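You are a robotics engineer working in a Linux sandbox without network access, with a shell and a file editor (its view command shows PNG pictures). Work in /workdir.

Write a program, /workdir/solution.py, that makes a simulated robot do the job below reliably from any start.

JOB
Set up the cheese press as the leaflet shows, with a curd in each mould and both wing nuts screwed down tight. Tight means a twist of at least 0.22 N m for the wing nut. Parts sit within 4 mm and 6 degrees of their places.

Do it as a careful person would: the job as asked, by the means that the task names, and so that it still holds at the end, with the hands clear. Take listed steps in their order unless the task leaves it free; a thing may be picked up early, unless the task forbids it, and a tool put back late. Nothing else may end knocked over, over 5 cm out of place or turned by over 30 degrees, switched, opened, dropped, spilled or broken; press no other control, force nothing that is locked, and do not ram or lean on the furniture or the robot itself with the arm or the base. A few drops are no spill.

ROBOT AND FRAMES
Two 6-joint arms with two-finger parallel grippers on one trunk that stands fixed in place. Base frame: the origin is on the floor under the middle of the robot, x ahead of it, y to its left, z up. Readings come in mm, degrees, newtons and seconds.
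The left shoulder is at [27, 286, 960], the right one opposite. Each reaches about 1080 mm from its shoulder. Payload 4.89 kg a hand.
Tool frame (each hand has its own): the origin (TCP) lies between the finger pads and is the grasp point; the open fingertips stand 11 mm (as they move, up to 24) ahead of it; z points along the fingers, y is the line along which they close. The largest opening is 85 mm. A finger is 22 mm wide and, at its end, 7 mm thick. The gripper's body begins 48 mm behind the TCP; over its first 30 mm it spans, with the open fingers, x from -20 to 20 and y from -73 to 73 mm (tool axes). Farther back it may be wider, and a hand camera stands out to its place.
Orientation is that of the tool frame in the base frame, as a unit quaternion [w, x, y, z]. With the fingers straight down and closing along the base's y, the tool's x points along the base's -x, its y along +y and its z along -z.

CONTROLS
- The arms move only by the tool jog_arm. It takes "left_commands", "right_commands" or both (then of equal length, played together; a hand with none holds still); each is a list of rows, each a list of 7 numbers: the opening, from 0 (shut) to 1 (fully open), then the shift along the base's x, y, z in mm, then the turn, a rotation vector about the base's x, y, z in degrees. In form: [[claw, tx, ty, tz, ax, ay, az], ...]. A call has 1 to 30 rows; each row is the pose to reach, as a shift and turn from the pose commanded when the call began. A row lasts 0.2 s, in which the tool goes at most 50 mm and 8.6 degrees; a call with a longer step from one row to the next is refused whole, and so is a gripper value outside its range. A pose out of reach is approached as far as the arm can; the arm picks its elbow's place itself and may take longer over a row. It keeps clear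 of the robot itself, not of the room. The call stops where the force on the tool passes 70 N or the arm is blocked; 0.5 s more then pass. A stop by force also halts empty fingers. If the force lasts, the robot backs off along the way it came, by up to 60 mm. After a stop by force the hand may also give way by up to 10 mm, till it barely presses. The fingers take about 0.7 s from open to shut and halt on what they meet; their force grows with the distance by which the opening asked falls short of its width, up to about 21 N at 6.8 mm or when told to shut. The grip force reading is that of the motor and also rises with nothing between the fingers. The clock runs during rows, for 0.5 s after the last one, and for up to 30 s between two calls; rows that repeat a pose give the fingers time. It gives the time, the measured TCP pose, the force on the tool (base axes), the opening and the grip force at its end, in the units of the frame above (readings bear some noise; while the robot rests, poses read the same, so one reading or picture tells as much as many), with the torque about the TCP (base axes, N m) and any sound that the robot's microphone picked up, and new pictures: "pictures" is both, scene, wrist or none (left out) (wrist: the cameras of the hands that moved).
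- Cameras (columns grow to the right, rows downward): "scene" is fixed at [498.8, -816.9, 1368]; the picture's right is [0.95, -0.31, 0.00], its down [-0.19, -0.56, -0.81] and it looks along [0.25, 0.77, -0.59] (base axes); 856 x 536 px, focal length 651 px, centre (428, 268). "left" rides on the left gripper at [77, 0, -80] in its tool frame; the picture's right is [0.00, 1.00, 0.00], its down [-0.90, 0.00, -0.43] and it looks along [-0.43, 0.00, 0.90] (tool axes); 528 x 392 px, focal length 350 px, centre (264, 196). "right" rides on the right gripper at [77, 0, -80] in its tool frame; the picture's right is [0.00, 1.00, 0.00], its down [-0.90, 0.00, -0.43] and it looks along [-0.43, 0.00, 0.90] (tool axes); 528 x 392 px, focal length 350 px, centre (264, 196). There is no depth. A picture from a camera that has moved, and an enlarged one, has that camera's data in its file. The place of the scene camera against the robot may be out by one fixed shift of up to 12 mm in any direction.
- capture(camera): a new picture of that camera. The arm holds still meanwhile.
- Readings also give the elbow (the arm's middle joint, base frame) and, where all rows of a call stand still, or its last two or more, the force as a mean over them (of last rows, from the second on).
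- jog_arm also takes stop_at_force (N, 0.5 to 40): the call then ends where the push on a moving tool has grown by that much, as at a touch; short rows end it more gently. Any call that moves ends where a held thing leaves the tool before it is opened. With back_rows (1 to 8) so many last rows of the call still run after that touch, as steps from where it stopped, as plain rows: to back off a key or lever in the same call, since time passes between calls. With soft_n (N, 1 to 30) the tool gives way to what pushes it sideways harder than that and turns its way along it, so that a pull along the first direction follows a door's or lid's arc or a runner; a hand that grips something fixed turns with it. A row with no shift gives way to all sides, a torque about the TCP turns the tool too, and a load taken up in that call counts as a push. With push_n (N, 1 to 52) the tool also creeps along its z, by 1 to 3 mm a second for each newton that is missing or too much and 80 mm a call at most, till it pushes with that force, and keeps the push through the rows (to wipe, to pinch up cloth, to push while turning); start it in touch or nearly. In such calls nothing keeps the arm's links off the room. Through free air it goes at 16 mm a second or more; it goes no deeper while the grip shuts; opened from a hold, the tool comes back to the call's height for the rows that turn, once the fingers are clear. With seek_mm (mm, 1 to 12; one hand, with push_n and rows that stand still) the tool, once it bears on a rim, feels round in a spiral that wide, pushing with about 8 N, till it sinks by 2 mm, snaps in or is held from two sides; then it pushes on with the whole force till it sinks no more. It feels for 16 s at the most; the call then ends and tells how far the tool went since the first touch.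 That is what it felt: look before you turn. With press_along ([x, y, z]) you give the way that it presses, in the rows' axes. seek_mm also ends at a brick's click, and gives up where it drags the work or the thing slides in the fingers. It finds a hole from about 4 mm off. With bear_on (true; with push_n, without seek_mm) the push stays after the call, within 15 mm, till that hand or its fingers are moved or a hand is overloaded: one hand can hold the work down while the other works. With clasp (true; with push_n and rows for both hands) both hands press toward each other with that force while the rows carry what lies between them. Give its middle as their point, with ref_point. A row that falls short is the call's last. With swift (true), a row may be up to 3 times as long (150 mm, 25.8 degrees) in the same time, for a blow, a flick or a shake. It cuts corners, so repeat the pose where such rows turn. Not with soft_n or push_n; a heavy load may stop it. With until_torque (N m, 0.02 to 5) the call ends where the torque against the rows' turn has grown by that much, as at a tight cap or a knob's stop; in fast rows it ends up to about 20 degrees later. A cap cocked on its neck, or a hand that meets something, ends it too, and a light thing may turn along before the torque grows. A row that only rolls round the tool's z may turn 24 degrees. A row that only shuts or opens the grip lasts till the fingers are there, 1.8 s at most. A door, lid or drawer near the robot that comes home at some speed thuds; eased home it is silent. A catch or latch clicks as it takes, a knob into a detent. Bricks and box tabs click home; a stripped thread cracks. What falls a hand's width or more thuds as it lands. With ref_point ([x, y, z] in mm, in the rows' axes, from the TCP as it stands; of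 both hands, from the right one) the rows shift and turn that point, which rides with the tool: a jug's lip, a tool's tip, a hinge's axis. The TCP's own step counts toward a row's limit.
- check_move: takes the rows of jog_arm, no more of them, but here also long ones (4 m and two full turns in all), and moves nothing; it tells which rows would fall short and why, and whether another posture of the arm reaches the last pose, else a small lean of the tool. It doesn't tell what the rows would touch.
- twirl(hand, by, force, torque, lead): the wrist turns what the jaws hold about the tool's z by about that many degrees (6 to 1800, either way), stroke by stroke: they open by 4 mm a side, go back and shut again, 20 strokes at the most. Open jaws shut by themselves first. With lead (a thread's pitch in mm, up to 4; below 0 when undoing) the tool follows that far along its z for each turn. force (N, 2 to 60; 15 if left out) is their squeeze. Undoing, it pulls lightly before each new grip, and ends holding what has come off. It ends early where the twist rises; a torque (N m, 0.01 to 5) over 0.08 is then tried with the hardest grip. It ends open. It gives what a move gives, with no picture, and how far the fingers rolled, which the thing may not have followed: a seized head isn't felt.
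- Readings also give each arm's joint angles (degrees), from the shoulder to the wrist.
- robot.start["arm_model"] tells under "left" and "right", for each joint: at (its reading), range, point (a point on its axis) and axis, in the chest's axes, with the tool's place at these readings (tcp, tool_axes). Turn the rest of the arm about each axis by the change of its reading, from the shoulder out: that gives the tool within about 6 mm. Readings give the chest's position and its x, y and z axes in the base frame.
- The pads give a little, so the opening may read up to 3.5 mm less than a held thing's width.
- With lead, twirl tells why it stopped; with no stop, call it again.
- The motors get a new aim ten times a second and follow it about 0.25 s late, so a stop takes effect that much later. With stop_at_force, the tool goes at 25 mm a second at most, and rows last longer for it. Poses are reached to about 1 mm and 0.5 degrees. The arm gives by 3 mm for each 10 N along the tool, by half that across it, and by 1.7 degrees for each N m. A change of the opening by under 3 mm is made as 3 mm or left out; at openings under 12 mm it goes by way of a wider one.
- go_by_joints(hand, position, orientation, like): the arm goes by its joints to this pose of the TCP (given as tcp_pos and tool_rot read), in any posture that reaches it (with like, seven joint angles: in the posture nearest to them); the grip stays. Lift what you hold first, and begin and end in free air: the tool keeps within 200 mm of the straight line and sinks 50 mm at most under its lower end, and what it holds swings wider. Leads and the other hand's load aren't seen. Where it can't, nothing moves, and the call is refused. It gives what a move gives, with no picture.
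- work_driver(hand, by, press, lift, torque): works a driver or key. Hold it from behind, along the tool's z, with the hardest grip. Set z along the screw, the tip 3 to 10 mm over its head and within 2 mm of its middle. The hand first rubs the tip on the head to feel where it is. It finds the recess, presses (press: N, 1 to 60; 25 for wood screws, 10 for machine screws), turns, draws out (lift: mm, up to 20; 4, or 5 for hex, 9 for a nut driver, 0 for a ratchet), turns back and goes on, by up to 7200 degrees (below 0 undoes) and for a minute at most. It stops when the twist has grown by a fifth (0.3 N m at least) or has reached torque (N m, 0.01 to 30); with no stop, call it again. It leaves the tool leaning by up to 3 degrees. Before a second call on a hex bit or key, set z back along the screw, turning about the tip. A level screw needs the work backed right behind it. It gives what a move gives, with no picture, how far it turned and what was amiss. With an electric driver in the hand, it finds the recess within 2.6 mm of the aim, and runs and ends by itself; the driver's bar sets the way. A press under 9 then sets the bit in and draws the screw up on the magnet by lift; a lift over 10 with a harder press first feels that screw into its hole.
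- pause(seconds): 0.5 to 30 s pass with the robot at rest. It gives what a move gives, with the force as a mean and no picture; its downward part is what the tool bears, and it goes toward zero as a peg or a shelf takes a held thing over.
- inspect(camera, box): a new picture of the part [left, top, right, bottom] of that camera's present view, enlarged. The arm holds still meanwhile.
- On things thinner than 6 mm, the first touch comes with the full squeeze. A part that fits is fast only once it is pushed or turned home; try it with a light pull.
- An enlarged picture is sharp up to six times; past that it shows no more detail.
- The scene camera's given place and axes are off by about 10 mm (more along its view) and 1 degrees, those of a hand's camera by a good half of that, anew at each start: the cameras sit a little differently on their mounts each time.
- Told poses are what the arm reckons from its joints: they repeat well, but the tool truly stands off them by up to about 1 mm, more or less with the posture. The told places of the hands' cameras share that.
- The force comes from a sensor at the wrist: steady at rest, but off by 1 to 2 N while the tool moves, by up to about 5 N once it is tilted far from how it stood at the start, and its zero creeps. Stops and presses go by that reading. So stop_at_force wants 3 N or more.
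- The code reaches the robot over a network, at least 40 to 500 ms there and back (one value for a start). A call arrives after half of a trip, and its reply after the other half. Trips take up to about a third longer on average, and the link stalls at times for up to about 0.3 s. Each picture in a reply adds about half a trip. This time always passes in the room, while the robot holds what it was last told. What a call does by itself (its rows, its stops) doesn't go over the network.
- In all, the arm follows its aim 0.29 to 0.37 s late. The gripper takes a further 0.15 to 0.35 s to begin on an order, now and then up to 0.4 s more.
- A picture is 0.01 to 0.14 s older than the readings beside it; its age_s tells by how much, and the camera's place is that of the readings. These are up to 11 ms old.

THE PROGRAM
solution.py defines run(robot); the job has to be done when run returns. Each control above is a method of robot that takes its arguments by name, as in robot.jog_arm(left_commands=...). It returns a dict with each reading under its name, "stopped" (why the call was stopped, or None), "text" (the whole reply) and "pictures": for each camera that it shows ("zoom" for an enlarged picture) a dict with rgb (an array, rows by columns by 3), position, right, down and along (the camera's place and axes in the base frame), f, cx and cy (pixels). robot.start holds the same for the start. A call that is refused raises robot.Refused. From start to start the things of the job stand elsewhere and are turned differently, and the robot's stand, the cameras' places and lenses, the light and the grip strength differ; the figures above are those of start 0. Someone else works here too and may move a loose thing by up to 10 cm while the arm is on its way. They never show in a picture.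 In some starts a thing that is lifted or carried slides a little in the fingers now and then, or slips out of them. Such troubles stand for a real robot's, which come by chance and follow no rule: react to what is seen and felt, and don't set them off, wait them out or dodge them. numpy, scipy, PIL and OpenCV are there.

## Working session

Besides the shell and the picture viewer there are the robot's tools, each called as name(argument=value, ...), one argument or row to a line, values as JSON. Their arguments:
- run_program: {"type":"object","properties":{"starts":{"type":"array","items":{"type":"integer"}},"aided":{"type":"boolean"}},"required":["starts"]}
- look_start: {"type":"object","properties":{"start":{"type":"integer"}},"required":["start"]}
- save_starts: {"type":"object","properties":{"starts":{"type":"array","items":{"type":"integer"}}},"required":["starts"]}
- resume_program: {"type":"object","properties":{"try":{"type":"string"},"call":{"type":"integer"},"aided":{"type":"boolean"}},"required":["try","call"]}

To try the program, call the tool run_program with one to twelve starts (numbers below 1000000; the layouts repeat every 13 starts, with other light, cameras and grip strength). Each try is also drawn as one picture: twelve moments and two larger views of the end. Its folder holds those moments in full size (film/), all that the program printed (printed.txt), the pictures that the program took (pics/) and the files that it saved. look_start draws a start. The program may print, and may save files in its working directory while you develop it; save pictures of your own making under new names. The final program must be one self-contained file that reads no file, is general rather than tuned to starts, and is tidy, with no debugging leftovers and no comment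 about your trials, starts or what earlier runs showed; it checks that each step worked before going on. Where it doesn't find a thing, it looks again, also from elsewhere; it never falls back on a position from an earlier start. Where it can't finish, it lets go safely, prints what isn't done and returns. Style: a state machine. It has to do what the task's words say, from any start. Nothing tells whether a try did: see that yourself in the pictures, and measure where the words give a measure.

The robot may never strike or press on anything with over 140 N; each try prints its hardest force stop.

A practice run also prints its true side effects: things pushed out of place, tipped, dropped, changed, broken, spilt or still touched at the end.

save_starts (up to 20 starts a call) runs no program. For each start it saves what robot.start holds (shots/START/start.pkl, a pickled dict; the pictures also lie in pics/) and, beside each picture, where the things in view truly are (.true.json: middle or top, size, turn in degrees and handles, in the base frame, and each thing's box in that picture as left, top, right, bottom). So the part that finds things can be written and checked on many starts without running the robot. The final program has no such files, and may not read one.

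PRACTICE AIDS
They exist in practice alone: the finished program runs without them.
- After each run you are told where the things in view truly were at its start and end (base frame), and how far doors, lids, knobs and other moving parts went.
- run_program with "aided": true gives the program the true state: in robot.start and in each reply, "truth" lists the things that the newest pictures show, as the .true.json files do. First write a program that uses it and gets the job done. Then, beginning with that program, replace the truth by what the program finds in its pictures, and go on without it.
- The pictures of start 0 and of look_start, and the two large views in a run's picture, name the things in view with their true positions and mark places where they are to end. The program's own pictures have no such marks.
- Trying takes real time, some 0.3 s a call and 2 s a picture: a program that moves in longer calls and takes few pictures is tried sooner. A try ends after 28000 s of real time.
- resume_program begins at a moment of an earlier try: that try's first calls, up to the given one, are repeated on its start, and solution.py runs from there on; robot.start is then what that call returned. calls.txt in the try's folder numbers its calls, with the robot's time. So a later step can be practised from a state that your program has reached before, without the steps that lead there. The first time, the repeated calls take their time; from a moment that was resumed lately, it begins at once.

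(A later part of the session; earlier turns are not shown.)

View /workdir/runs/013_start0/film.png

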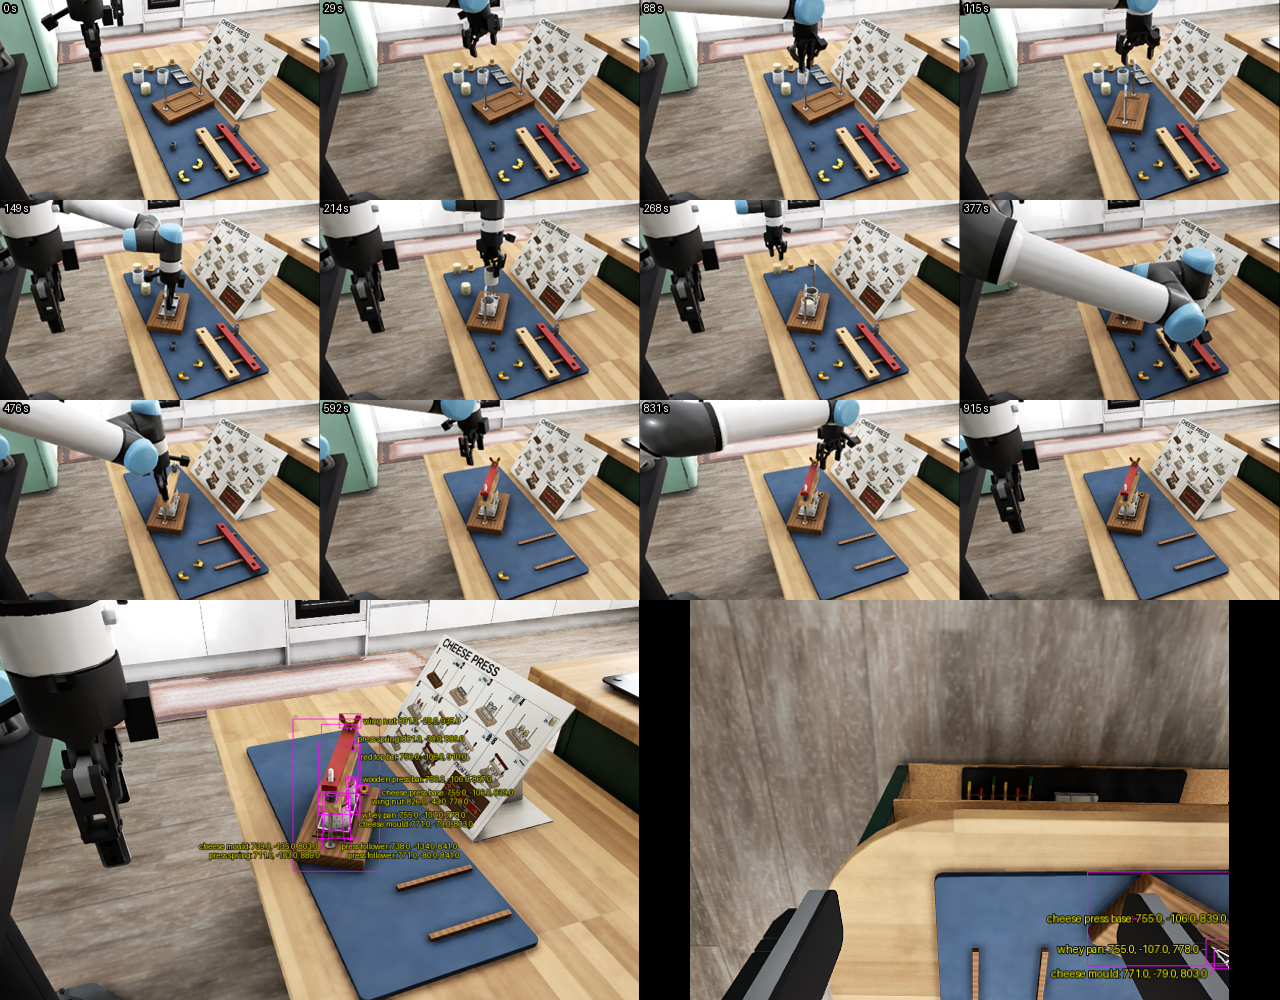

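```bash
cd /workdir/dev && cat c_kind.py f_plan.py g_arm.py
```

```text
class Pinch:
    """A place where a thing can be gripped: the point between the pads, the width there, how far the fingertips may
    pass that point, the leans about the closing line, and the ways of that line as turns from the thing's y."""

    def __init__(self, point, width, depths, leans=(0,), turns=(0,), axis=Z, cost=0.0):
        self.point, self.width = np.array(point, float), width
        options = grid(depths, leans, turns)
        rotations = turn(options[:, 2:] * axis) @ turn(options[:, 1:2] * Y) @ DOWN
        self.tools = pose(rotations, self.point - (pad_tip(width) - options[:, :1]) * rotations[:, :, 2])
        self.costs = cost + (max(depths) - options[:, 0]) / 3


def both_ways(low, high):
    leans = np.arange(low, high + 1, 10.0)
    return np.unique(np.r_[leans, -leans])


class Kind:
    """What is known of one sort of thing: its looks, the ways it comes to rest, and where it can be gripped."""

    def __init__(self, name, shape, colour, count=1, pinches=(), yaw_step=None, lying=(), tips=(), blur=2.5,
                 reversible=False):
        self.name, self.shape, self.colour, self.count, self.pinches = name, shape, colour, count, pinches
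        self.yaw_step, self.lying, self.tips, self.blur, self.reversible = yaw_step, lying, tips, blur, reversible
        self.round = yaw_step is None
        self.spins = pose(turn(np.arange(0.0, 360, 15 if self.round else 180)[:, None] * Z))
        self.surface = np.vstack([solid.surface(max(5.0, solid.half.max() / 12)) for solid in shape.solids])
        convex = ConvexHull(self.surface)
        self.hull, self.faces = self.surface[convex.vertices], np.unique(convex.equations.round(4), axis=0)
        self.height = shape.points[:, 2].max()
        self.middle = np.array([0, 0, self.height / 2])
        self.radius = np.linalg.norm(shape.points[:, :2], axis=1).max()
        self.bar = name.endswith("bar")

    def turned(self, a, b):
        """The angle between two poses, as far as it shows."""
        vector = shortest_turn(a[:3, 2], b[:3, 2]) if self.round else turn_vector(b[:3, :3] @ a[:3, :3].T)
        return np.linalg.norm(vector)

    def rests(self, outward):
        """The turns in which it may be found; at the board's edge it may also be tipped outward."""
        yaws = np.zeros(1) if self.round else np.arange(0.0, 180, self.yaw_step)
        upright = turn(yaws[:, None] * Z)
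        out = [upright] + [turn(tip * np.cross(Z, side)) @ upright for tip in self.tips for side in outward]
        headings = turn(np.arange(0.0, 180 if self.reversible else 360, 15)[:, None] * Z)
        out += [headings @ turn(lean * X) @ turn(roll * Z) for lean, roll in self.lying]
        return np.concatenate(out)

    def balls(self, place):
        """Small balls that cover it at a place."""
        points = self.surface[np.unique(np.round(self.surface / max(8.0, self.radius / 9)), axis=0, return_index=True)[1]]
        return np.c_[apply(place, points), np.full(len(points), 2.0)]


PADS = pad_shape()
BOARD = Kind("board", board_shape(), "blue", yaw_step=2)
LEAFLET = Kind("leaflet", leaflet_shape(), "white", yaw_step=2, blur=5)
POST = Kind("post", post_shape(), "steel")
BASE = Kind("base", base_shape(), "wood", 1, [Pinch((POST_X, 0, 178), 8, [21], turns=(90, 270))], yaw_step=6, blur=5)
PAN = Kind("pan", pan_shape(), "white", 1,
           [Pinch((0, 0, 9.5), 9.6, (4.5, 3, 1.5, 0, -2, -4.5), both_ways(0, 50), [90]), Pinch((0, 0, 9), 59, (6, 3), cost=3)],
           yaw_step=7.5, tips=(10, 20), blur=3)
MOULD = Kind("mould", mould_shape(), "white", 2,
             [Pinch((0, 0, 46), 51, [10], both_ways(0, 30)), Pinch((0, 0, 32), 51, [9], both_ways(40, 140))],
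             lying=[(90, 0)], tips=[20], reversible=True)
CURD = Kind("curd", curd_shape(), "cream", 2,
            [Pinch((0, 0, 41), 42, [7], both_ways(0, 20)), Pinch((0, 0, 26), 42, [8], both_ways(30, 140))],
            lying=[(90, 0)], tips=[20], reversible=True)
FOLLOWER = Kind("follower", follower_shape(), "wood", 2,
                [Pinch((0, 0, 29), 22, (9, 6), both_ways(0, 90)), Pinch((0, 0, 6.5), 43, (5, 3), both_ways(50, 180), cost=2)],
                tips=(18, 30), blur=2)
WOODEN_BAR = Kind("wooden bar", bar_shape(36, 14), "wood", 1, [Pinch((-24, 0, 7), 36, (7, 4))], yaw_step=5, blur=4)
SPRING = Kind("spring", spring_shape(), "steel", 2,
              [Pinch((0, 0, 20), 19.4, (9, 5), both_ways(0, 30)), Pinch((0, 0, 16), 19.4, (6, 4, 2.5), both_ways(40, 140))],
              lying=[(90, 0)], blur=2, reversible=True)
RED_BAR = Kind("red bar", bar_shape(26, 12), "red", 1, [Pinch((-24, 0, 6), 26, (7, 4))], yaw_step=5, blur=4)
NUT = Kind("wing nut", nut_shape(), "brass", 2,
           [Pinch((0, 0, 18), WING_SPAN, [6], both_ways(0, 20), [90]),
            Pinch((11, 0, 12), 24, (7, 5.5, 4), both_ways(0, 50), (90, -90), X, cost=2)],
           yaw_step=15, lying=[(90, 0), (90, -22), (90, 22), (120, 0)], blur=2)
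PARTS = (RED_BAR, WOODEN_BAR, PAN, MOULD, CURD, NUT, SPRING, FOLLOWER)


class Thing:
    """One thing of the job and where it was last seen."""

    def __init__(self, kind, place, score=1.0, support=1.0):
        self.kind, self.place, self.score, self.support = kind, place, score, support

    @property
    def middle(self):
        return apply(self.place, self.kind.middle)

    def solids(self):
        return [solid.moved(self.place) for solid in self.kind.shape.solids]

    def covers(self, points):
        """Whether points lie over or under a thing that takes up that part of the table."""
        if self.kind is BASE:
            return np.zeros(len(points), bool)
        outline = ConvexHull(apply(self.place, self.kind.hull)[:, :2]).equations
        return np.all(points[:, :2] @ outline[:, :2].T + outline[:, 2] < 2, axis=1)

    def encloses(self, points):
        """Whether points lie in the thing's body; that of the base is its slab."""
        if self.kind is BASE:
            return self.solids()[0].distance(points) < 0
        return np.all(apply(inverse(self.place), points) @ self.kind.faces[:, :3].T + self.kind.faces[:, 3] < 0, axis=1)


# ---------------------------------------------------------------- planning

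LINK_RADIUS = 68.0
BACK_OFF = 45.0
ROUTE_MARGIN = 20.0
TALLEST_PART = 75.0


class Trouble(Exception):
    """A step did not work out."""


def lean_of(tools):
    return 180 - tilt(tools)


def backed(tools, by):
    return shifted(tools, -by * tools[..., :3, 2])


def clearance(arm, tools, balls, solids):
    """For each tool pose, the least gap between the solids and the balls and links that ride with it, up to 40."""
    centres = np.concatenate([apply(tools, balls[:, :3]), arm.kinematics.solve(tools)[2]], axis=1)
    radii = np.r_[balls[:, 3], np.full(centres.shape[1] - len(balls), LINK_RADIUS)]
    out = np.full(len(tools), 40.0)
    for solid in solids:
        near = solid.distance(tools[:, :3, 3])[:, None] - np.linalg.norm(centres[:1] - tools[0, :3, 3], axis=2) - radii
        some = near.min(0) < 40
        if some.any():
            out = np.minimum(out, np.min(solid.distance(centres[:, some]) - radii[some], axis=1))
    return out


def rate(arm, tools, others, balls, solids):
    """What it costs to have the hand at each of the tools, inf where it can't be there or at the poses in others."""
    spare = np.min([arm.kinematics.spare(t) for t in [tools] + others], axis=0)
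    gap = np.where(spare > 4, 40.0, -1.0)
    for poses in [tools] + others:
        left = gap > 0
        if left.any():
            gap[left] = np.minimum(gap[left], clearance(arm, poses[left], balls, solids))
    return np.where(gap > 0, np.maximum(30 - spare, 0) / 15 + np.maximum(6 - gap, 0) / 6, np.inf)


class Grasp:
    """One way to take a thing: the tool pose, the thing's pose in the tool frame, and the fingers' openings."""

    def __init__(self, arm, tool, held, width, opening, cost, family):
        self.arm, self.tool, self.held, self.as_taken = arm, tool, held, held
        self.width, self.opening, self.cost, self.family = width, opening, cost, family
        self.at_ground = family[0] == "wing tips"

    @property
    def holds(self):
        return self.arm.width > max(self.width - 6, 3)

    @property
    def balls(self):
        return hand_balls(self.opening, self.width)


def pinch_options(thing, pinch):
    """Tool poses for a pinch, also a little askew, with the held poses, costs and family of each, and the width."""
    spin, option, askew = grid(range(len(thing.kind.spins)), range(len(pinch.tools)), (0, -6, 6, -12, 12)).T
    option = option.astype(int)
    local = thing.kind.spins[spin.astype(int)] @ pinch.tools[option]
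    point = pose(position=apply(inverse(pinch.tools[option]), pinch.point))
    tools = thing.place @ local @ point @ pose(turn(askew[:, None] * X)) @ inverse(point)
    costs = pinch.costs[option] + np.abs(askew) / 3 + np.abs(tools[:, 2, 1]) * 3
    return tools, inverse(local), costs, option, pinch.width


def wing_tip_options(scene, nut):
    """The same for a fallen nut, whose wing tip is on the ground: the jaws shut level, with their tips just over it."""
    upper_face = 1.6 * np.sign(nut.place[2, 1])
    tips = apply(nut.place, [(x, upper_face, z) for x in (-WING_SPAN / 2, WING_SPAN / 2) for z in (16.5, 20)])
    width = np.linalg.norm((tips[2] - tips[0])[:2]) + 0.5
    side, lean, aside = grid((-90, 90), np.arange(-30, 31, 10), np.arange(-9, 10, 1.5)).T
    tools = hand_pose(apply(nut.place, (0, 0, 18)), heading(nut.place[:3, 0]) + side)
    tools = tools @ pose(turn(lean[:, None] * Y)) @ pose(position=aside[:, None] * X - pad_tip(width) * Z)
    balls = hand_balls(width)
    lowest = np.min(apply(tools, balls[:, :3])[..., 2] - balls[:, 3], axis=1)
    tools = shifted(tools, (scene.ground(tips).max() + 0.2 - lowest)[:, None] * Z)
    on_pad = apply(inverse(tools), tips)
    margin = np.minimum(pad_tip(width) - on_pad[..., 2], 10.5 - np.abs(on_pad[..., 0])).min(1)
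    costs = np.where(margin > 0.8, 3 * np.maximum(2.5 - margin, 0) + np.abs(aside) / 10, np.inf)
    return tools, inverse(tools) @ nut.place, costs, lean + 4 * side, width


def grasps(scene, arm, thing):
    """The cheapest feasible grasp of each family; grasps of one family hold the thing alike."""
    batches = {number: pinch_options(thing, pinch) for number, pinch in enumerate(thing.kind.pinches)}
    if thing.kind is NUT and tilt(thing.place) > 45:
        batches["wing tips"] = wing_tip_options(scene, thing)
    others, own, best = scene.obstacles([thing]), thing.solids(), {}
    for name, (tools, helds, costs, families, width) in batches.items():
        likely = (lean_of(tools) < 66) & (np.abs(tools[:, 2, 1]) < 0.55) & np.isfinite(costs)
        tools, helds, costs, families = tools[likely], helds[likely], costs[likely], families[likely]
        for room, extra in ((7.0, 0.0), (3.5, 1.5)) if likely.any() else ():
            opening = width + 2 * room
            balls, way_in = hand_balls(opening, width), [backed(tools, d) for d in (15, 30, BACK_OFF)]
            ways = way_in + [shifted(tools, 40 * Z), shifted(way_in[2], 50 * Z)]
            total = costs + extra + lean_of(tools) / 25 + rate(arm, tools, ways, balls, others)
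            for k in np.argsort(total)[:np.isfinite(total).sum()]:
                family = name, families[k]
                if family not in best or total[k] < best[family].cost:
                    if clearance(arm, tools[k:k + 1], balls, own)[0] > 0:
                        best[family] = Grasp(arm, tools[k], helds[k], width, opening, total[k], family)
    return list(best.values())


def best_placing(scene, grasp, thing, goals, costs=0.0, rise=25.0, floor=-np.inf, most_lean=66.0):
    """The cheapest of the goals for a held thing, as cost and tool pose; the fingertips stay above floor."""
    tools = goals @ inverse(grasp.held)
    lowest = apply(tools, grasp.balls[:, :3])[..., 2].min(1)
    tools = shifted(tools, np.outer(np.maximum(floor - lowest, 0), Z))
    likely = lean_of(tools) < most_lean
    if not likely.any():
        return np.inf, None
    tools, costs = tools[likely], np.broadcast_to(costs, len(goals))[likely]
    ways = [shifted(tools, h * Z) for h in (rise / 2, rise + 5)] + [backed(tools, d) for d in (20, BACK_OFF)]
    total = costs + lean_of(tools) / 20 + rate(grasp.arm, tools, ways, grasp.balls, scene.obstacles([thing]))
    return total.min(), tools[np.argmin(total)]


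def free_spots(scene, arms, thing, reserved):
    """A few places on the board with room round them, with their costs."""
    kind = thing.kind
    xs, ys = (np.arange(-half, half + 1, 15.0) for half in BOARD_HALF - min(kind.radius, 40) - 12)
    spots = apply(scene.board.place, grid(xs, ys, [BOARD_THICKNESS]))
    room = np.min([solid.distance(spots + h * Z) for h in (5, 25)
                   for solid in scene.solids([thing]) + scene.board.solids() + reserved], axis=0) - kind.radius
    reach = np.min([arm.kinematics.spare(arm.facing(spots + 100 * Z)) for arm in arms], axis=0)
    costs = np.maximum(70 - room, 0) / 15 + np.linalg.norm(spots - thing.middle, axis=1) / 150 + np.maximum(60 - reach, 0) / 20
    costs[(room < 12) | (reach < 0)] = np.inf
    chosen = []
    while len(chosen) < 6 and np.isfinite(costs.min()):
        chosen.append((spots[np.argmin(costs)], costs.min()))
        costs[np.linalg.norm(spots - chosen[-1][0], axis=1) < 40] = np.inf
    return chosen


def best_setting_down(scene, grasp, thing, spots):
    """Where to put a held thing on the board: upright or nearly so if that can be done, else lying."""
    kind, closing = thing.kind, unit(grasp.held[1, :3] * (1, 1, 0))
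    pitches = [(0 * X, 0.0)] + [(s * p * closing, p / 8) for p in (8, 16, 24) for s in (-1, 1) if kind.lying or p < 10]
    pitches += [(s * lean * (closing if kind.round else X), 12.0) for lean, roll in kind.lying[:1] for s in (-1, 1)]
    goals, costs = [], []
    for pitch, pitch_cost in pitches:
        rotations = turn(np.arange(0.0, 360, 20)[:, None] * Z) @ turn(pitch)
        lift = -np.min(kind.hull @ rotations[0, 2])
        for spot, spot_cost in spots:
            goals.append(pose(rotations, spot + lift * Z - (rotations @ kind.middle) * (1, 1, 0)))
            costs.append(spot_cost + pitch_cost + rotations[:, :, 2] @ unit(spot - grasp.arm.kinematics.root))
    if not goals:
        return np.inf, None
    return best_placing(scene, grasp, thing, np.concatenate(goals), np.concatenate(costs))


def route(scene, arm, goal, balls, leave_out=(), step=35.0):
    """Tool poses that lead to goal: up, across no higher than what lies on the way demands, and down."""
    line = np.concatenate([arm.tool[None], arm.kinematics.between(arm.tool, goal, 15)])
    lifts = np.arange(0.0, max(scene.table + 400 - line[:, 2, 3].min(), 60), 15)
    ladder = shifted(np.repeat(line[:, None], len(lifts), 1), lifts[:, None] * Z).reshape(-1, 4, 4)
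    for _ in range(3):
        short = np.maximum(3 - arm.kinematics.spare(ladder), 0) * (ladder[:, 0, 3] > 500)
        ladder = shifted(ladder, -short[:, None] * unit((ladder[:, :3, 3] - arm.kinematics.root) * (1, 1, 0)))
    gaps = clearance(arm, ladder, balls, scene.obstacles(leave_out)).reshape(len(line), -1)
    ladder = ladder.reshape(len(line), -1, 4, 4)
    under_way = np.minimum(apart(line, line[0]), apart(line, goal)) > 60
    lowest = np.min(apply(ladder[under_way], balls[:, :3])[..., 2] - balls[:, 3], axis=-1)
    gaps[under_way] = np.minimum(gaps[under_way], lowest - scene.table - TALLEST_PART + ROUTE_MARGIN)
    tight = gaps < np.minimum(ROUTE_MARGIN, gaps[:, -1:] - 0.1)
    if gaps[:, -1].min() < 8:
        raise Trouble("no way to get the hand there")
    needed = np.where(tight.any(1), len(lifts) - np.argmax(tight[:, ::-1], axis=1), 0)
    heights = ndimage.maximum_filter1d(np.where(needed > 0, line[:, 2, 3] + lifts[needed], 0), 5, mode="nearest")
    heights = np.minimum(np.maximum.accumulate(heights), np.maximum.accumulate(heights[::-1])[::-1])
    for k in np.r_[1:len(line), len(line) - 2:-1:-1]:
        heights[k] = max(heights[k], heights[max(k - 1, 0):k + 2].max() - 20)
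    rungs = np.clip(np.ceil((heights - line[:, 2, 3] - 0.01) / 15), 0, len(lifts) - 1).astype(int)
    legs = [ladder[0, :rungs[0] + 1], ladder[np.arange(len(line)), rungs], np.concatenate([ladder[-1, rungs[-1]::-1], goal[None]])]
    rows = [thinned(arm, leg, step) for leg in legs if len(leg) > 1]
    return np.concatenate([np.concatenate([leg, leg[-1:]]) for leg in rows])[:-1]


def thinned(arm, poses, step):
    """The same way in rows that the arm accepts: short steps are merged where it runs straight, long ones split."""
    rows, last = [], poses[0]
    for k in range(1, len(poses)):
        ahead = poses[min(k + 1, len(poses) - 1)]
        legs = poses[k, :3, 3] - last[:3, 3], ahead[:3, 3] - poses[k, :3, 3]
        swing = np.linalg.norm(turn_vector(ahead[:3, :3] @ last[:3, :3].T))
        bends = np.linalg.norm(legs[0]) + np.linalg.norm(legs[1]) > np.linalg.norm(sum(legs)) + 2
        if k == len(poses) - 1 or np.linalg.norm(sum(legs)) > step or swing > 7.5 or bends:
            rows.append(arm.kinematics.between(last, poses[k], step, 8.0))
            last = poses[k]
    return np.concatenate(rows)


def viewpoint(scene, arm, target, distance, unlike=()):
    """A tool pose from which the camera sees the target, from another side than the directions in unlike."""
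    yaw, lean, extra = grid(np.arange(0, 360, 20), (0, 10, 20, 30), (0, 50, 100)).T
    outward = unit((target - arm.kinematics.root) * (1, 1, 0))
    tools = hand_pose((0, 0, 0), yaw, lean[:, None] * np.cross(outward, Z))
    sight = tools[:, :3, :3] @ MOUNT[:3, 2]
    tools = shifted(tools, target - apply(tools, MOUNT[:3, 3]) - (distance + extra[:, None]) * sight)
    balls = hand_balls(85) + (0, 0, 0, 15)
    swing = np.abs(arm.kinematics.solve(tools)[1] - arm.kinematics.solve(arm.tool)[1])
    costs = rate(arm, tools, [], balls, scene.obstacles()) + lean / 30 + extra / 50 + swing / 120
    for other in unlike:
        costs += np.maximum(45 - np.degrees(np.arccos(np.clip(sight @ other, -1, 1))), 0) / 6
    for k in np.argsort(costs)[:min(np.isfinite(costs).sum(), 30)]:
        front = target - 45 * sight[k]
        costs[k] += 4 * hidden(front[None], apply(tools[k], MOUNT[:3, 3]), scene.solids(), 5.0)[0]
    return costs.min(), tools[np.argmin(costs)]


def base_sites(scene, post_arm, pocket_arm):
    """Poses for the base, its present one first, and for each the cost: inf where the arms can't work on it."""
    x, y, yaw = grid(np.arange(-160, 161, 10), np.arange(-120, 61, 10), np.arange(-60, 61, 15)).T
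    places = scene.board.place @ pose(turn(yaw[:, None] * Z), np.c_[x, y, np.full(len(x), BOARD_THICKNESS)])
    base = scene.all(BASE)[0]
    places = np.concatenate([base.place[None], places])
    reach = lambda arm, x, z: np.min([arm.kinematics.spare(arm.facing(apply(places, (k * x, 0, z)))) for k in (-1, 1)], axis=0)
    posts, pockets = reach(post_arm, POST_X, POST_TOP + 50), reach(pocket_arm, POCKET_X, 150)
    corners = apply(inverse(scene.board.place) @ places, grid(BASE_HALF[0] * np.array([-1, 1]), BASE_HALF[1] * np.array([-1, 1]), [0]))
    overhang = np.maximum(np.abs(corners[..., :2]) - BOARD_HALF, 0).max((1, 2))
    costs = np.maximum(40 - posts, 0) / 10 + np.maximum(25 - pockets, 0) / 15 + overhang / 10 + apart(places, base.place) / 150
    return places, np.where((posts > 8) & (pockets > -25) & (overhang < 35), costs, np.inf)


def gaps_to_base(places, points):
    """For each pose of the base, the least level gap between its slab and the points."""
    beyond = np.abs(apply(inverse(places), points)[..., :2]) - BASE_HALF
    return np.linalg.norm(np.maximum(beyond, 0), axis=2).min(1)


# ---------------------------------------------------------------- an arm

FULL_OPENING = 85.0


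class Arm:
    """One arm with its gripper and camera."""

    def __init__(self, robot, side):
        self.robot, self.side, self.sign = robot, side, 1 if side == "left" else -1
        self.kinematics, self.camera = Kinematics(robot.start, side), Camera()
        self.home = hand_pose(self.kinematics.root + (360, self.sign * 10, 130))
        self.asked = FULL_OPENING
        self.lens = robot.start["pictures"][side]
        self.note(robot.start)

    def note(self, reply):
        w, x, y, z = reply[self.side + "_tool_rot"]
        self.tool = pose(Rotation.from_quat([x, y, z, w]).as_matrix(), reply[self.side + "_tcp_pos"])
        self.width = reply[self.side + "_width"]
        self.force, self.torque = np.array(reply[self.side + "_ft_force"]), np.array(reply[self.side + "_wrist_torque"])

    def facing(self, points):
        """Upright tool poses at the points, with the wrist in the middle of its range."""
        return hand_pose(points, heading(points - self.kinematics.root))

    def play(self, poses, **options):
        """Moves through the poses. Returns why that ended early, or None."""
        for first in range(0, len(poses), 30):
            part = poses[first:first + 30]
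            rows = np.c_[np.full(len(part), self.asked / FULL_OPENING), part[:, :3, 3] - self.tool[:3, 3],
                         turn_vector(part[:, :3, :3] @ self.tool[:3, :3].T)]
            reply = self.robot.jog_arm(**{self.side + "_commands": rows.round(3).tolist()}, **options)
            self.note(reply)
            if reply["stopped"]:
                return reply["stopped"]
        return None

    @property
    def parked(self):
        return self.miss(self.home) < 20

    def miss(self, goal):
        """How far the tool is from a pose, a degree counting as 2 mm."""
        return np.linalg.norm(np.r_[goal[:3, 3] - self.tool[:3, 3], 2 * turn_vector(goal[:3, :3] @ self.tool[:3, :3].T)])

    def follow(self, poses):
        """Moves through free air and makes sure that the tool arrives."""
        goal = poses[-1]
        stopped = self.play(np.concatenate([poses, goal[None]]))
        if not stopped and self.miss(goal) > 2.5:
            stopped = self.play(self.kinematics.between(self.tool, goal, 10))
        if stopped or self.miss(goal) > 8:
            raise Trouble(f"the {self.side} hand did not arrive ({stopped})")

    def move(self, goal, step=15.0):
        self.follow(self.kinematics.between(self.tool, goal, step))

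    def feel(self, goal, force, slow=5.0):
        """Moves straight to goal, the last stretch slowly, until it meets that force. Returns the way left, or None."""
        way = goal[:3, 3] - self.tool[:3, 3]
        near = shifted(goal, -unit(way) * min(slow, np.linalg.norm(way)))
        poses = np.concatenate([self.kinematics.between(self.tool, near, 4.5), self.kinematics.between(near, goal, 1.2)])
        if self.play(poses, stop_at_force=force):
            return float((goal[:3, 3] - self.tool[:3, 3]) @ unit(way))
        return None

    def roll(self, angle, rate, sink=0.0, **options):
        """Turns the upright hand about its own axis, clockwise from above, sinking as it goes."""
        count = int(np.ceil(abs(angle) / rate))
        share = np.arange(1, count + 1)[:, None] / max(count, 1)
        return self.play(shifted(self.tool @ pose(turn(share * angle * Z)), -share * sink * Z), **options) if count else None

    def set_fingers(self, opening):
        self.asked = float(np.clip(opening, 0, FULL_OPENING))
        self.play(self.tool[None])

    def look(self):
        return View(self.robot.capture(camera=self.side)["pictures"][self.side], self.camera, self.width)

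    def zoom(self, points, border=12.0):
        """An enlarged picture that holds the points."""
        local = apply(inverse(self.tool @ MOUNT @ self.camera.fix), points)
        depth, middle = np.maximum(local[:, 2:], 20), np.array([self.lens["cx"], self.lens["cy"]])
        pixels, pad = middle + self.lens["f"] * local[:, :2] / depth, self.lens["f"] * border / depth
        low, high = np.clip((pixels - pad).min(0), 0, 2 * middle - 60), np.clip((pixels + pad).max(0), 60, 2 * middle)
        box = np.r_[low, np.maximum(high, low + 40)]
        reply = self.robot.inspect(camera=self.side, box=[int(round(v)) for v in box])
        return View(reply["pictures"]["zoom"], self.camera, self.width)
```

```bash
cd /workdir/runs/013_start0 && cut -c1-220 log.txt; sed -n 245,275p calls.txt | cut -c1-200; ls ov | head -50
```

```text
[244 0s] LOCATE wing nut [ 752.8 -380.2  750.7]
[248 524s]    fit#1 wing nut 0.84/0.86 moved [ 2.8  1.9 -0.5] 20.1 tilt 90.1 z 8.8 ERR [-0.3 -0.3 -0.8] tilt 90
[248 524s] TAKE wing nut [ 755.7 -378.3  750.2]
[248 524s]    grasp right lean 0 cost 1.8 [ 751.9 -373.5  765.1] 40.1 54.1 wing tips
[251 533s]    fit#2 wing nut 0.80/0.85 moved [-0.1 -0.3  0.3] 0.7 tilt 90.8 z 9.2 ERR [-0.4 -0.6 -0.5] tilt 90
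[251 533s]    fit#3 wing nut 0.83/0.84 moved [-0.1 -0.   0. ] 0.1 tilt 90.2 z 8.8 ERR [-0.4 -0.3 -0.8] tilt 90
[252 537s]    feel left None [-0.7 -0.5 -0.4]
[253 539s]    feel left 3.1 [ 0.  -0.4  0. ]
[255 542s]    fingers 0 40.3 N 20.9 Tz 0.00 [-0.5 -1.   0.1]
[256 544s] CARRY wing nut [ 755.6 -378.3  750.2]
[257 544s]    held#4 wing nut 0.87 [ 0.1  0.2 -0.3] [ 0.1 -0.1  0.9] | 0.88 [ 0.4  0.2 -0.8] [-0.3 -0.3  0.8] ERR [-0.1  0.1 -1.1] tilt 89
[259 553s] FIT_IN wing nut [ 755.9 -377.9  774.9]
[260 553s]    fit#5 base 0.00/0.00 moved [0. 0. 0.] 0.0 tilt 0.0 z -0.1 ERR [-0.1 -0.1 -0.7] tilt 0
[261 553s]    held#6 wing nut 0.86 [-0.1  0.1 -0. ] [-0.3 -0.1  1.3] | 0.86 [-0.1  0.1 -0.1] [-0.3 -0.1  1.4] ERR [ 0.6 -0.2 -0.5] tilt 1
[261 553s]    post#7 0.82 32 [-0.  -0.4  0. ] [0.9 0.2]
[263 558s]    stop: stopped in row 9 (right hand): the held thing left the tool; the commanded pose is now the [-2.9, -1.0, -0.8] 
[263 558s]    feel left 3.0 [-2.9 -1.  -0.8]
[264 559s]    fingers 54 54.9 N 0.0 Tz 0.33 [-2.7 -1.4 -1.4]
[265 561s] CHECK_FITTED wing nut [800.1 -28.7 935.2]
[266 561s]    fit#8 wing nut 0.49/0.58 moved [ 3.  -0.3 -0.1] 37.4 tilt 0.1 z 181.8 ERR [ 2.1 -0.   0.1] tilt 0
[270 572s]    fit#9 wing nut 0.29/0.55 moved [ 0.4  0.6 -1.8] 39.5 tilt 4.8 z 180.1 ERR [-0.5  0.9 -1.6] tilt 0
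[270 572s] ** The wing nut is not where it was.
[270 572s] REVIEW wing nut [800.1 -28.7 935.2]
[302 634s]    search base 1 [('0.54', [755.0, -106.0, 838.0], 0)]
[302 634s]    fit#10 base 0.80/0.80 moved [ 0.2 -0.4 -0.1] 0.2 tilt 0.1 z -0.2 ERR [ 0.1 -0.4 -0.7] tilt 0
[302 634s]    fit#11 base 0.80/0.80 moved [ 0. -0.  0.] 0.0 tilt 0.1 z -0.2 ERR [ 0.1 -0.4 -0.8] tilt 0
[302 634s]    search wing nut 2 [('0.78', [689.0, -403.0, 750.0], 89)]
[302 634s] REVIEW  
[334 704s]    search base 1 [('0.55', [755.0, -106.0, 838.0], 0)]
[334 704s]    fit#12 base 0.81/0.81 moved [-0.1 -0.  -0. ] 0.0 tilt 0.1 z -0.2 ERR [ 0.1 -0.5 -0.8] tilt 0
[334 704s]    fit#13 base 0.81/0.81 moved [-0. -0.  0.] 0.0 tilt 0.1 z -0.2 ERR [ 0.  -0.5 -0.8] tilt 0
[334 704s]    search wing nut 2 [('0.79', [689.0, -403.0, 750.0], 89)]
[334 704s] LOCATE wing nut [ 689.3 -403.4  749.8]
[338 722s]    fit#14 wing nut 0.85/0.87 moved [-0.1  0.   0.2] 1.3 tilt 90.1 z 8.7 ERR [ 0.2 -0.4 -0.9] tilt 90
[338 722s] TAKE wing nut [ 689.2 -403.4  750.1]
[338 722s]    grasp right lean 0 cost 2.2 [ 695.3 -402.6  765.1] 40.1 54.1 wing tips
[340 726s]    fit#15 wing nut 0.80/0.82 moved [-0.2 -0.1  0.4] 0.7 tilt 90.6 z 9.1 ERR [ 0.  -0.5 -0.5] tilt 90
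[340 726s]    fit#16 wing nut 0.84/0.85 moved [-0.  -0.   0.1] 0.3 tilt 90.4 z 8.8 ERR [ 0.2 -0.4 -0.9] tilt 90
[341 729s]    feel left None [-0.5 -0.1 -0.9]
[342 731s]    feel left 2.7 [-0.5 -0.9  0.1]
[344 735s]    fingers 0 40.3 N 20.6 Tz -0.01 [-0.7 -0.1 -0.5]
[345 736s] CARRY wing nut [ 689.2 -403.4  750.1]
[346 736s]    held#17 wing nut 0.86 [-0. -0. -1.] [0.5 0.2 0.1] | 0.86 [-0.1 -0.  -0.9] [0.4 0.1 0. ] ERR [-0.1 -0.5 -0.6] tilt 90
[348 745s]    stop: stopped in row 5 (right hand): the held thing left the tool; the commanded pose is now the [-3.5, -2.0, -1.0] ['heard: thud']
[348 745s] ** Trouble: the right hand did not arrive (stopped in row 5 (right hand): the held thing left the tool; the commanded pose is now the measured one)
[348 745s] RECOVER wing nut [ 688.9 -403.5  774.4]
[349 747s]    fingers 54 54.1 N 0.1 Tz 0.46 [-3.5 -2.  -1.2]
[350 748s] CHECK_FITTED wing nut [801.5 -28.8 935.1]
[351 748s]    fit#18 wing nut 0.33/0.38 moved [ 3.1  0.2 -0.6] 26.9 tilt 4.8 z 181.2 ERR [ 3.6  0.3 -0.5] tilt 0
[355 758s]    fit#19 wing nut 0.01/0.42 moved [-0.3 -0.1 -1.1] 31.1 tilt 8.6 z 180.8 ERR [ 0.2  0.1 -1. ] tilt 0
[355 758s] ** The wing nut is not where it was.
[355 758s] REVIEW wing nut [801.5 -28.8 935.1]
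[387 820s]    search base 1 [('0.58', [755.0, -107.0, 838.0], 0)]
[387 820s]    fit#20 base 0.78/0.79 moved [ 0.  -0.1 -0.1] 0.0 tilt 0.1 z -0.3 ERR [ 0.1 -0.6 -0.8] tilt 0
[387 820s]    fit#21 base 0.78/0.79 moved [-0. -0. -0.] 0.0 tilt 0.0 z -0.3 ERR [ 0.  -0.6 -0.8] tilt 0
[387 820s]    search wing nut 2 [('0.68', [825.0, -43.0, 777.0], 120)]
[387 820s] LOCATE wing nut [825.5 -43.3 777.3]
[392 839s]    fit#22 wing nut 0.85/0.86 moved [ 0.2  0.2 -0.2] 1.5 tilt 120.1 z 41.6 ERR [-0.4 -0.1 -0.9] tilt 120
[392 839s] TAKE wing nut [825.6 -43.1 777.1]
[392 839s] ** Trouble: no way to take the wing nut
[392 839s] RECOVER wing nut [825.6 -43.1 777.1]
[393 841s] REVIEW wing nut [825.6 -43.1 777.1]
[425 901s]    search base 1 [('0.54', [755.0, -106.0, 838.0], 0)]
[425 901s]    fit#23 base 0.81/0.81 moved [0.  0.1 0. ] 0.0 tilt 0.1 z -0.3 ERR [ 0.1 -0.5 -0.8] tilt 0
[425 901s]    fit#24 base 0.81/0.81 moved [ 0. -0.  0.] 0.0 tilt 0.1 z -0.3 ERR [ 0.1 -0.5 -0.8] tilt 0
[425 901s]    search wing nut 2 [('0.69', [825.0, -43.0, 777.0], 120)]
[425 901s] GIVE UP
[425 901s] FINISH wing nut [825.6 -43.1 777.1]
[426 915s] ** Not done: a wing nut is not fitted; a wing nut is not fitted; a wing nut is not tight; a wing nut is not tight.
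245 519.0 s jog_arm
246 519.0 s inspect
247 524.3 s jog_arm
248 524.4 s inspect
249 531.5 s jog_arm
250 533.0 s jog_arm
251 533.1 s inspect
252 536.8 s jog_arm
253 538.6 s jog_arm
254 540.0 s jog_arm
255 541.9 s jog_arm
256 543.8 s jog_arm
257 543.9 s inspect
258 550.7 s jog_arm
259 553.0 s jog_arm
260 553.1 s capture
261 553.3 s inspect
262 555.1 s jog_arm
263 557.7 s jog_arm
264 559.2 s jog_arm
265 561.0 s jog_arm
266 561.0 s inspect
267 566.1 s jog_arm
268 566.2 s inspect
269 571.6 s jog_arm
270 571.7 s inspect
271 578.4 s jog_arm
272 578.5 s capture
273 582.2 s jog_arm
274 582.4 s capture
275 584.9 s jog_arm
001.jpg
002.jpg
003.jpg
004.jpg
005.jpg
006.jpg
007.jpg
008.jpg
009.jpg
010.jpg
011.jpg
012.jpg
013.jpg
014.jpg
015.jpg
016.jpg
017.jpg
018.jpg
019.jpg
020.jpg
021.jpg
022.jpg
023.jpg
024.jpg
```

```bash
cd /workdir/dev && cat x_dbg.py; cat build.sh; cat mont.py; grep -n "def nut_shape" -A28 b_shape.py; grep -n "def post_shape" -A14 b_shape.py; grep -n "def hand_balls" -B14 -A30 b_shape.py
```

```text
# ---- development only
import pickle, time, traceback, os
np.set_printoptions(precision=1, suppress=True, linewidth=200)
_log = open('log.txt', 'w'); _print = print; _S = dict(n=0, calls=0, t=0, truth=[], job=None)
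def log(*a): _print('[%d %.0fs]' % (_S['calls'], _S['t']), *a, file=_log, flush=True)
def print(*a): log('**', *a)
def _draw(view, shape, place, tag, blockers=()):
    im = view.rgb.copy()
    for u in view.outline(shape, place, blockers)[1]: cv2.circle(im, tuple(np.round(u * 16).astype(int)), 16, (255, 0, 255), -1, cv2.LINE_AA, 4)
    _S['n'] += 1; os.makedirs('ov', exist_ok=True); cv2.putText(im, '%d %s' % (_S['n'], tag), (4, 14), 0, .5, (0, 255, 0))
    cv2.imwrite('ov/%03d.jpg' % _S['n'], im[..., ::-1]); return _S['n']
_KN = {'base': 'press base', 'pan': 'pan', 'mould': 'mould', 'curd': 'curd', 'follower': 'follower', 'wooden bar': 'wooden', 'spring': 'spring', 'red bar': 'red', 'wing nut': 'nut', 'leaflet': 'leaflet'}
def _err(thing):
    T = [t for t in _S['truth'] if _KN.get(thing.kind.name, '?') in t['name']]
    if not T: return ''
    t = min(T, key=lambda t: np.linalg.norm(t['centre'] - thing.middle)); return 'ERR %s tilt %s' % (thing.middle - t['centre'], t['tilt'])
class _Robot:
    def __init__(s, r): s.r = r; s.start = r.start; s.Refused = r.Refused
    def __getattr__(s, k):
        def f(**kw):
            out = getattr(s.r, k)(**kw); _S['calls'] += 1; _S['t'] = out.get('t', _S['t'])
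            if out.get('truth'): _S['truth'] = out['truth']
            _S['ff'] = {h: out.get(h + '_finger_force') for h in ('left', 'right')}
            if _S['calls'] > OPT.get('stop', 1e9): raise KeyError('stop')
            if OPT.get('watch') and k == 'jog_arm':
                T = s.r.capture(camera='scene').get('truth', [])
                h = 'left' if 'left_commands' in kw else 'right'
                log('   watch', out[h + '_tcp_pos'], [(t['name'][-8:], np.array(t['centre']), t.get('turn')) for t in T if OPT['watch'] in t['name']])
                if OPT.get('rows'): log(np.array(kw[h + '_commands']))
            extra = [l[:160] for l in out['text'].split('\n') if ('sound' in l or 'heard' in l or 'microphone' in l)]
            if (out.get('stopped') and 'as much as was asked' not in out['stopped']) or extra:
                h = 'left' if 'left_commands' in kw else 'right'
                log('   stop:', str(out['stopped'])[:90], out.get(h + '_ft_force'), extra or '')
            return out
        return f
_refit = Scene.refit
def refit(self, thing, views, slack=None, spread=12.0):
    out = _refit(self, thing, views, slack, spread); kind = thing.kind
    n = _draw(views[-1], kind.shape, out.place, '%s %.2f' % (kind.name, out.score), self.solids([thing]))
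    log('   fit#%d' % n, kind.name, '%.2f/%.2f' % (out.score, out.support), 'moved', out.middle - thing.middle, '%.1f' % kind.turned(thing.place, out.place), 'tilt %.1f' % tilt(out.place), 'z %.1f' % (out.place[2, 3] - self.table - 12), _err(out))
    return out
Scene.refit = refit
_fih = fits_in_hand
def fits_in_hand(kind, view, held, width):
    a, b = _fih(kind, view, held, width); best = b if b.support > a.support + .12 else a
    n = _draw(view, kind.shape, best.place, 'held %.2f' % best.support)
    d = lambda f: '%.2f %s %s' % (f.support, apply(inverse(view.tool) @ f.place, kind.middle) - apply(held, kind.middle), turn_vector((inverse(view.tool) @ f.place)[:3, :3] @ held[:3, :3].T))
    log('   held#%d' % n, kind.name, d(a), 'SLID' if best is b else '|', d(b), _err(Thing(kind, best.place)))
    return a, b
_fit = fit
def fit(shape, guess, views, slack=FREE, reaches=(3.0, 2.0, 1.2, 0.8), blockers=(), axes=np.eye(3)):
    out = _fit(shape, guess, views, slack, reaches, blockers, axes)
    if shape is POST.shape: log('   post#%d' % _draw(views[0], shape, out.place, 'post', blockers), '%.2f' % out.support, out.count, out.place[:3, 3] - guess[:3, 3], out.spread[:2])
    return out
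_search = Scene.search
def search(self, kind, views, wanted, margin):
    out = _search(self, kind, views, wanted, margin)
    log('   search', kind.name, wanted, [('%.2f' % t.score, t.middle.round().tolist(), round(float(tilt(t.place)))) for t in out])
    return out
Scene.search = search
_roll = Arm.roll
def roll(self, angle, rate, sink=0.0, **o):
    b = self.tool; out = _roll(self, angle, rate, sink, **o)
    if self.asked < 20: log('   roll %.0f did %.1f' % (angle, wrap(heading(b[:3, 0]) - heading(self.tool[:3, 0]) - angle) + angle), 'z %.1f' % self.tool[2, 3], 'T %.2f %.2f %.2f' % tuple(self.torque), self.force, 'w', self.width)
    return out
Arm.roll = roll
_sf = Arm.set_fingers
def set_fingers(self, o):
    _sf(self, o); log('   fingers %.0f' % o, self.width, 'N', _S['ff'][self.side], 'Tz %.2f' % self.torque[2], self.force)
Arm.set_fingers = set_fingers
_feel = Arm.feel
def feel(self, goal, force, slow=5.0):
    out = _feel(self, goal, force, slow); log('   feel left', None if out is None else round(out, 1), self.force); return out
Arm.feel = feel
def _state(name):
    f = getattr(Job, name)
    def g(self, *a):
        if self.troubles + self.reviews + len(self.failed) > OPT.get('bad', 5) and name != 'finish': log('GIVE UP'); return self.finish
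        if name == 'run_down' and OPT.get('noscrew'): return self.finish
        if name == 'choose':
            r, S = self.robot, [x.robot for x in self.arms]
            self.robot = None
            for x in self.arms: x.robot = None
            self.views = []
            class P(pickle.Pickler):
                def persistent_id(s, o):
                    if isinstance(o, Kind): return [k for k, v in globals().items() if v is o][0]
                def reducer_override(s, o):
                    if type(o).__name__ in ('Job', 'Arm', 'Scene', 'Thing', 'Seat', 'Camera', 'Kinematics', 'Grasp'): return (dict, ({'__cls': type(o).__name__},), None, None, iter(o.__dict__.items()))
                    return NotImplemented
            os.makedirs('st', exist_ok=True); P(open('st/%d.pkl' % (_S['calls']), 'wb')).dump(self)
            self.robot = r
            for x in self.arms: x.robot = r
        else: log(name.upper(), self.thing.kind.name if self.thing else '', self.thing.middle if self.thing else '')
        return f(self, *a)
    setattr(Job, name, g)
for _n in ('survey', 'review', 'choose', 'locate', 'take', 'carry', 'set_aside', 'check_set_down', 'fit_in', 'check_fitted', 'run_down', 'recover', 'finish'): _state(_n)
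_pg = Job.plan_grasp
def plan_grasp(self):
    g = _pg(self); log('   grasp', g.arm.side, 'lean %.0f cost %.1f' % (lean_of(g.tool), g.cost), g.tool[:3, 3], '%.1f %.1f' % (g.width, g.opening), g.family[0]); return g
Job.plan_grasp = plan_grasp
def run(robot):
    t0 = time.time(); r = _Robot(robot)
    try:
        if RESUME:
            class U(pickle.Unpickler):
                def persistent_load(s, k): return globals()[k]
            done = {}
            def back(o):
                if isinstance(o, (list, tuple)): return type(o)(back(x) for x in o)
                if isinstance(o, dict) and '__cls' in o:
                    if id(o) not in done:
                        done[id(o)] = x = object.__new__(globals()[o['__cls']]); x.__dict__.update({k: back(v) for k, v in o.items() if k != '__cls'})
                    return done[id(o)]
                return o
            job = back(U(open('/workdir/runs/%s/st/%d.pkl' % RESUME, 'rb')).load()); job.robot = r; _S['calls'] = RESUME[1]
            for a in job.arms: a.robot = r
            job.survey = job.choose
            job.failed = getattr(job, 'failed', [])
            for new, old in zip(seats_in_order(), job.seats if len(job.seats) == 13 else []): old.most_lean = new.most_lean
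            if len(job.seats) == 2:
                for old in job.seats: old.most_lean = seats_in_order()[-1].most_lean
        else:
            job = Job(r)
            if OPT.get('only'): job.seats = job.seats[-2:]
        job.run()
        _print('placed', sum(bool(s.thing) for s in job.seats), 'tight', sum(s.tight for s in job.seats), 'troubles', job.troubles, 'reviews', job.reviews, 'handlings', job.handlings, 'real %.0f' % (time.time() - t0))
    except Exception:
        log(traceback.format_exc()); _print(traceback.format_exc()[-300:])
#!/bin/bash
# build.sh [final | "opt dict" [run call]]
cd /workdir/dev
cat a_geom.py b_shape.py c_kind.py d_view.py e_scene.py f_plan.py g_arm.py h_job.py > ../solution.py
if [ "$1" != final ]; then cat x_dbg.py >> ../solution.py; echo "OPT=dict($1)" >> ../solution.py
 if [ -n "$2" ]; then echo "RESUME=('$2',$3)" >> ../solution.py; else echo "RESUME=None" >> ../solution.py; fi; fi
import sys
from PIL import Image, ImageDraw
def mont(files,out,cols=2,w=None):
    ims=[Image.open(f).convert('RGB') if isinstance(f,str) else Image.fromarray(f) for f in files]
    if w: ims=[i.resize((w,int(i.height*w/i.width)),Image.LANCZOS) for i in ims]
    W=max(i.width for i in ims);H=max(i.height for i in ims)
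    M=Image.new('RGB',(W*cols,H*((len(ims)+cols-1)//cols)))
    for k,i in enumerate(ims):
        if isinstance(files[k],str): ImageDraw.Draw(i).text((3,3),files[k].split('/')[-1],fill=(255,0,255))
        M.paste(i,(k%cols*W,k//cols*H))
    M.save(out)
if __name__=='__main__':
    mont(sys.argv[4:],sys.argv[1],int(sys.argv[2]),int(sys.argv[3]) or None)
271:def nut_shape():
272-    s = Shape(1.6)
273-    s.barrel(9.3, 0, 11)
274-    s.ring(9.4, 0)
275-    s.ring(9.2, 11.1)
276-    s.ring(4.2, 12, facing=Z)
277-    s.ring(5.2, 0, facing=-Z)
278-    wing = [(9.5, 3.2), (15.9, 6.0), (20.9, 16.0), (19.9, 23.8), (13.0, 23.8), (7.5, 13.0)]
279-    for k in (-1, 1):
280-        s.solids.append(Solid(pose(turn(k * 25 * Y), (k * 14.5, 0, 14.4)), (4.0, 1.7, 8.5)))
281-        for side in (-1, 1):
282-            corners = [(k * x, side * 1.7, z) for x, z in wing]
283-            for a, b in zip(corners, corners[1:]):
284-                s.line(a, b, side * Y + 0.12 * Z)
285-            s.paint([(k * x, side * 1.7, z) for x, z in ((13, 8), (12, 13), (17, 14), (15, 18), (17, 21))], side * Y)
286-    s.paint_barrel(8.5, (6,))
287-    return s
288-
289-
290-def pad_shape():
291-    """The crisp edges of the open fingers, in the tool frame."""
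292-    s = Shape(1.5)
293-    for k in (-1, 1):
294-        s.line((11.2, k * 44.05, -24), (11.2, k * 44.05, 6))
295-        s.line((11.2, k * 49.2, -24), (11.2, k * 49.2, 2))
296-        s.line((11.2, k * 44.6, -26.5), (11.2, k * 48.8, -26.5))
297-        s.line((10.1, k * 43.6, 9), (10.1, k * 48.8, 9))
298-        s.line((6, k * 42.6, 10.95), (-6, k * 42.6, 10.95))
299-        s.line((-10.65, k * 42.6, 5), (-10.65, k * 42.6, -20))
172:def post_shape():
173-    """The upper end of a post, its origin under it at the foot of the base."""
174-    s = Shape(1.5)
175-    s.ring(3.05, POST_TOP)
176-    s.barrel(4.1, 150, POST_TOP - 1)
177-    return s
178-
179-
180-def board_shape():
181-    s = Shape(12)
182-    s.solids += [block((x - 5, x + 5), (-15, 135), (BOARD_THICKNESS, BOARD_THICKNESS + RAIL_HEIGHT)) for x in (200, 310)]
183-    for k in (-1, 1):
184-        s.line((-355, k * 149.6, 11.4), (355, k * 149.6, 11.4))
185-        s.line((k * 369.6, -135, 11.4), (k * 369.6, 135, 11.4))
186-    return s
305-    return np.sqrt(57.5 ** 2 - (37 - (85 - min(opening, 85)) / 2) ** 2) - 33.0
306-
307-
308-def finger_solids(opening):
309-    """What of the gripper can hide things from its own camera, in the tool frame."""
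310-    tip, gap = pad_tip(opening), opening / 2
311-    solids = [block((-20, 20), (-70, 70), (-105, -50))]
312-    for k in (-1, 1):
313-        solids += [block((-11, 11), (k * gap, k * (gap + 7.5)), (tip - 38, tip)),
314-                   block((-8, 8), (k * gap, k * (gap + 13)), (tip - 38, tip - 7)),
315-                   block((-16, 16), (k * gap, k * (gap + 30)), (tip - 64, tip - 39))]
316-    return solids
317-
318-
319:def hand_balls(opening, width=None):
320-    """Balls (x, y, z, radius with a margin) that cover the hand in the tool frame, down to where its tips shut on width."""
321-    tip, gap, side = pad_tip(opening if width is None else width), opening / 2, 44 + opening / 8
322-    finger = [(x, gap + 3.75, tip - z, 4.5) for x in (-7.3, -2.4, 2.4, 7.3) for z in (3.75, 10, 17, 25, 34)]
323-    finger += [(x, gap + y, tip, 0.8) for x in (-11, 11) for y in (0, 7.5)]
324-    finger += [(x, gap + 8, tip - z, 7) for x in (-3, 3) for z in (13, 23, 33)]
325-    finger += [(x, gap + y, tip - 50, 15) for x in (-5, 5) for y in (8, 20)]
326-    finger += [(0, y, z, 25) for y in (side / 3, side * 2 / 3, side) for z in (-68, -90)]
327-    body = [(0, 0, -68, 23)] + [(0, 0, z, 44) for z in (-130, -160, -195)]
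328-    body += [(x, 0, z, 20) for x, z in ((80, -90), (96, -97), (92, -108), (70, -112), (52, -124), (-47, -100), (-47, -116))]
329-    return np.array(finger + [(x, -y, z, r) for x, y, z, r in finger] + body, float)
330-
331-
332-def swept_hand(opening):
333-    """The same with the space between the fingers filled, as they may open or shut on the way."""
334-    between = grid([0], np.linspace(-opening / 2, opening / 2, 7), [pad_tip(0) - 10, pad_tip(0) - 30])
335-    return np.vstack([hand_balls(opening), np.c_[between, np.full(len(between), 11.0)]])
```

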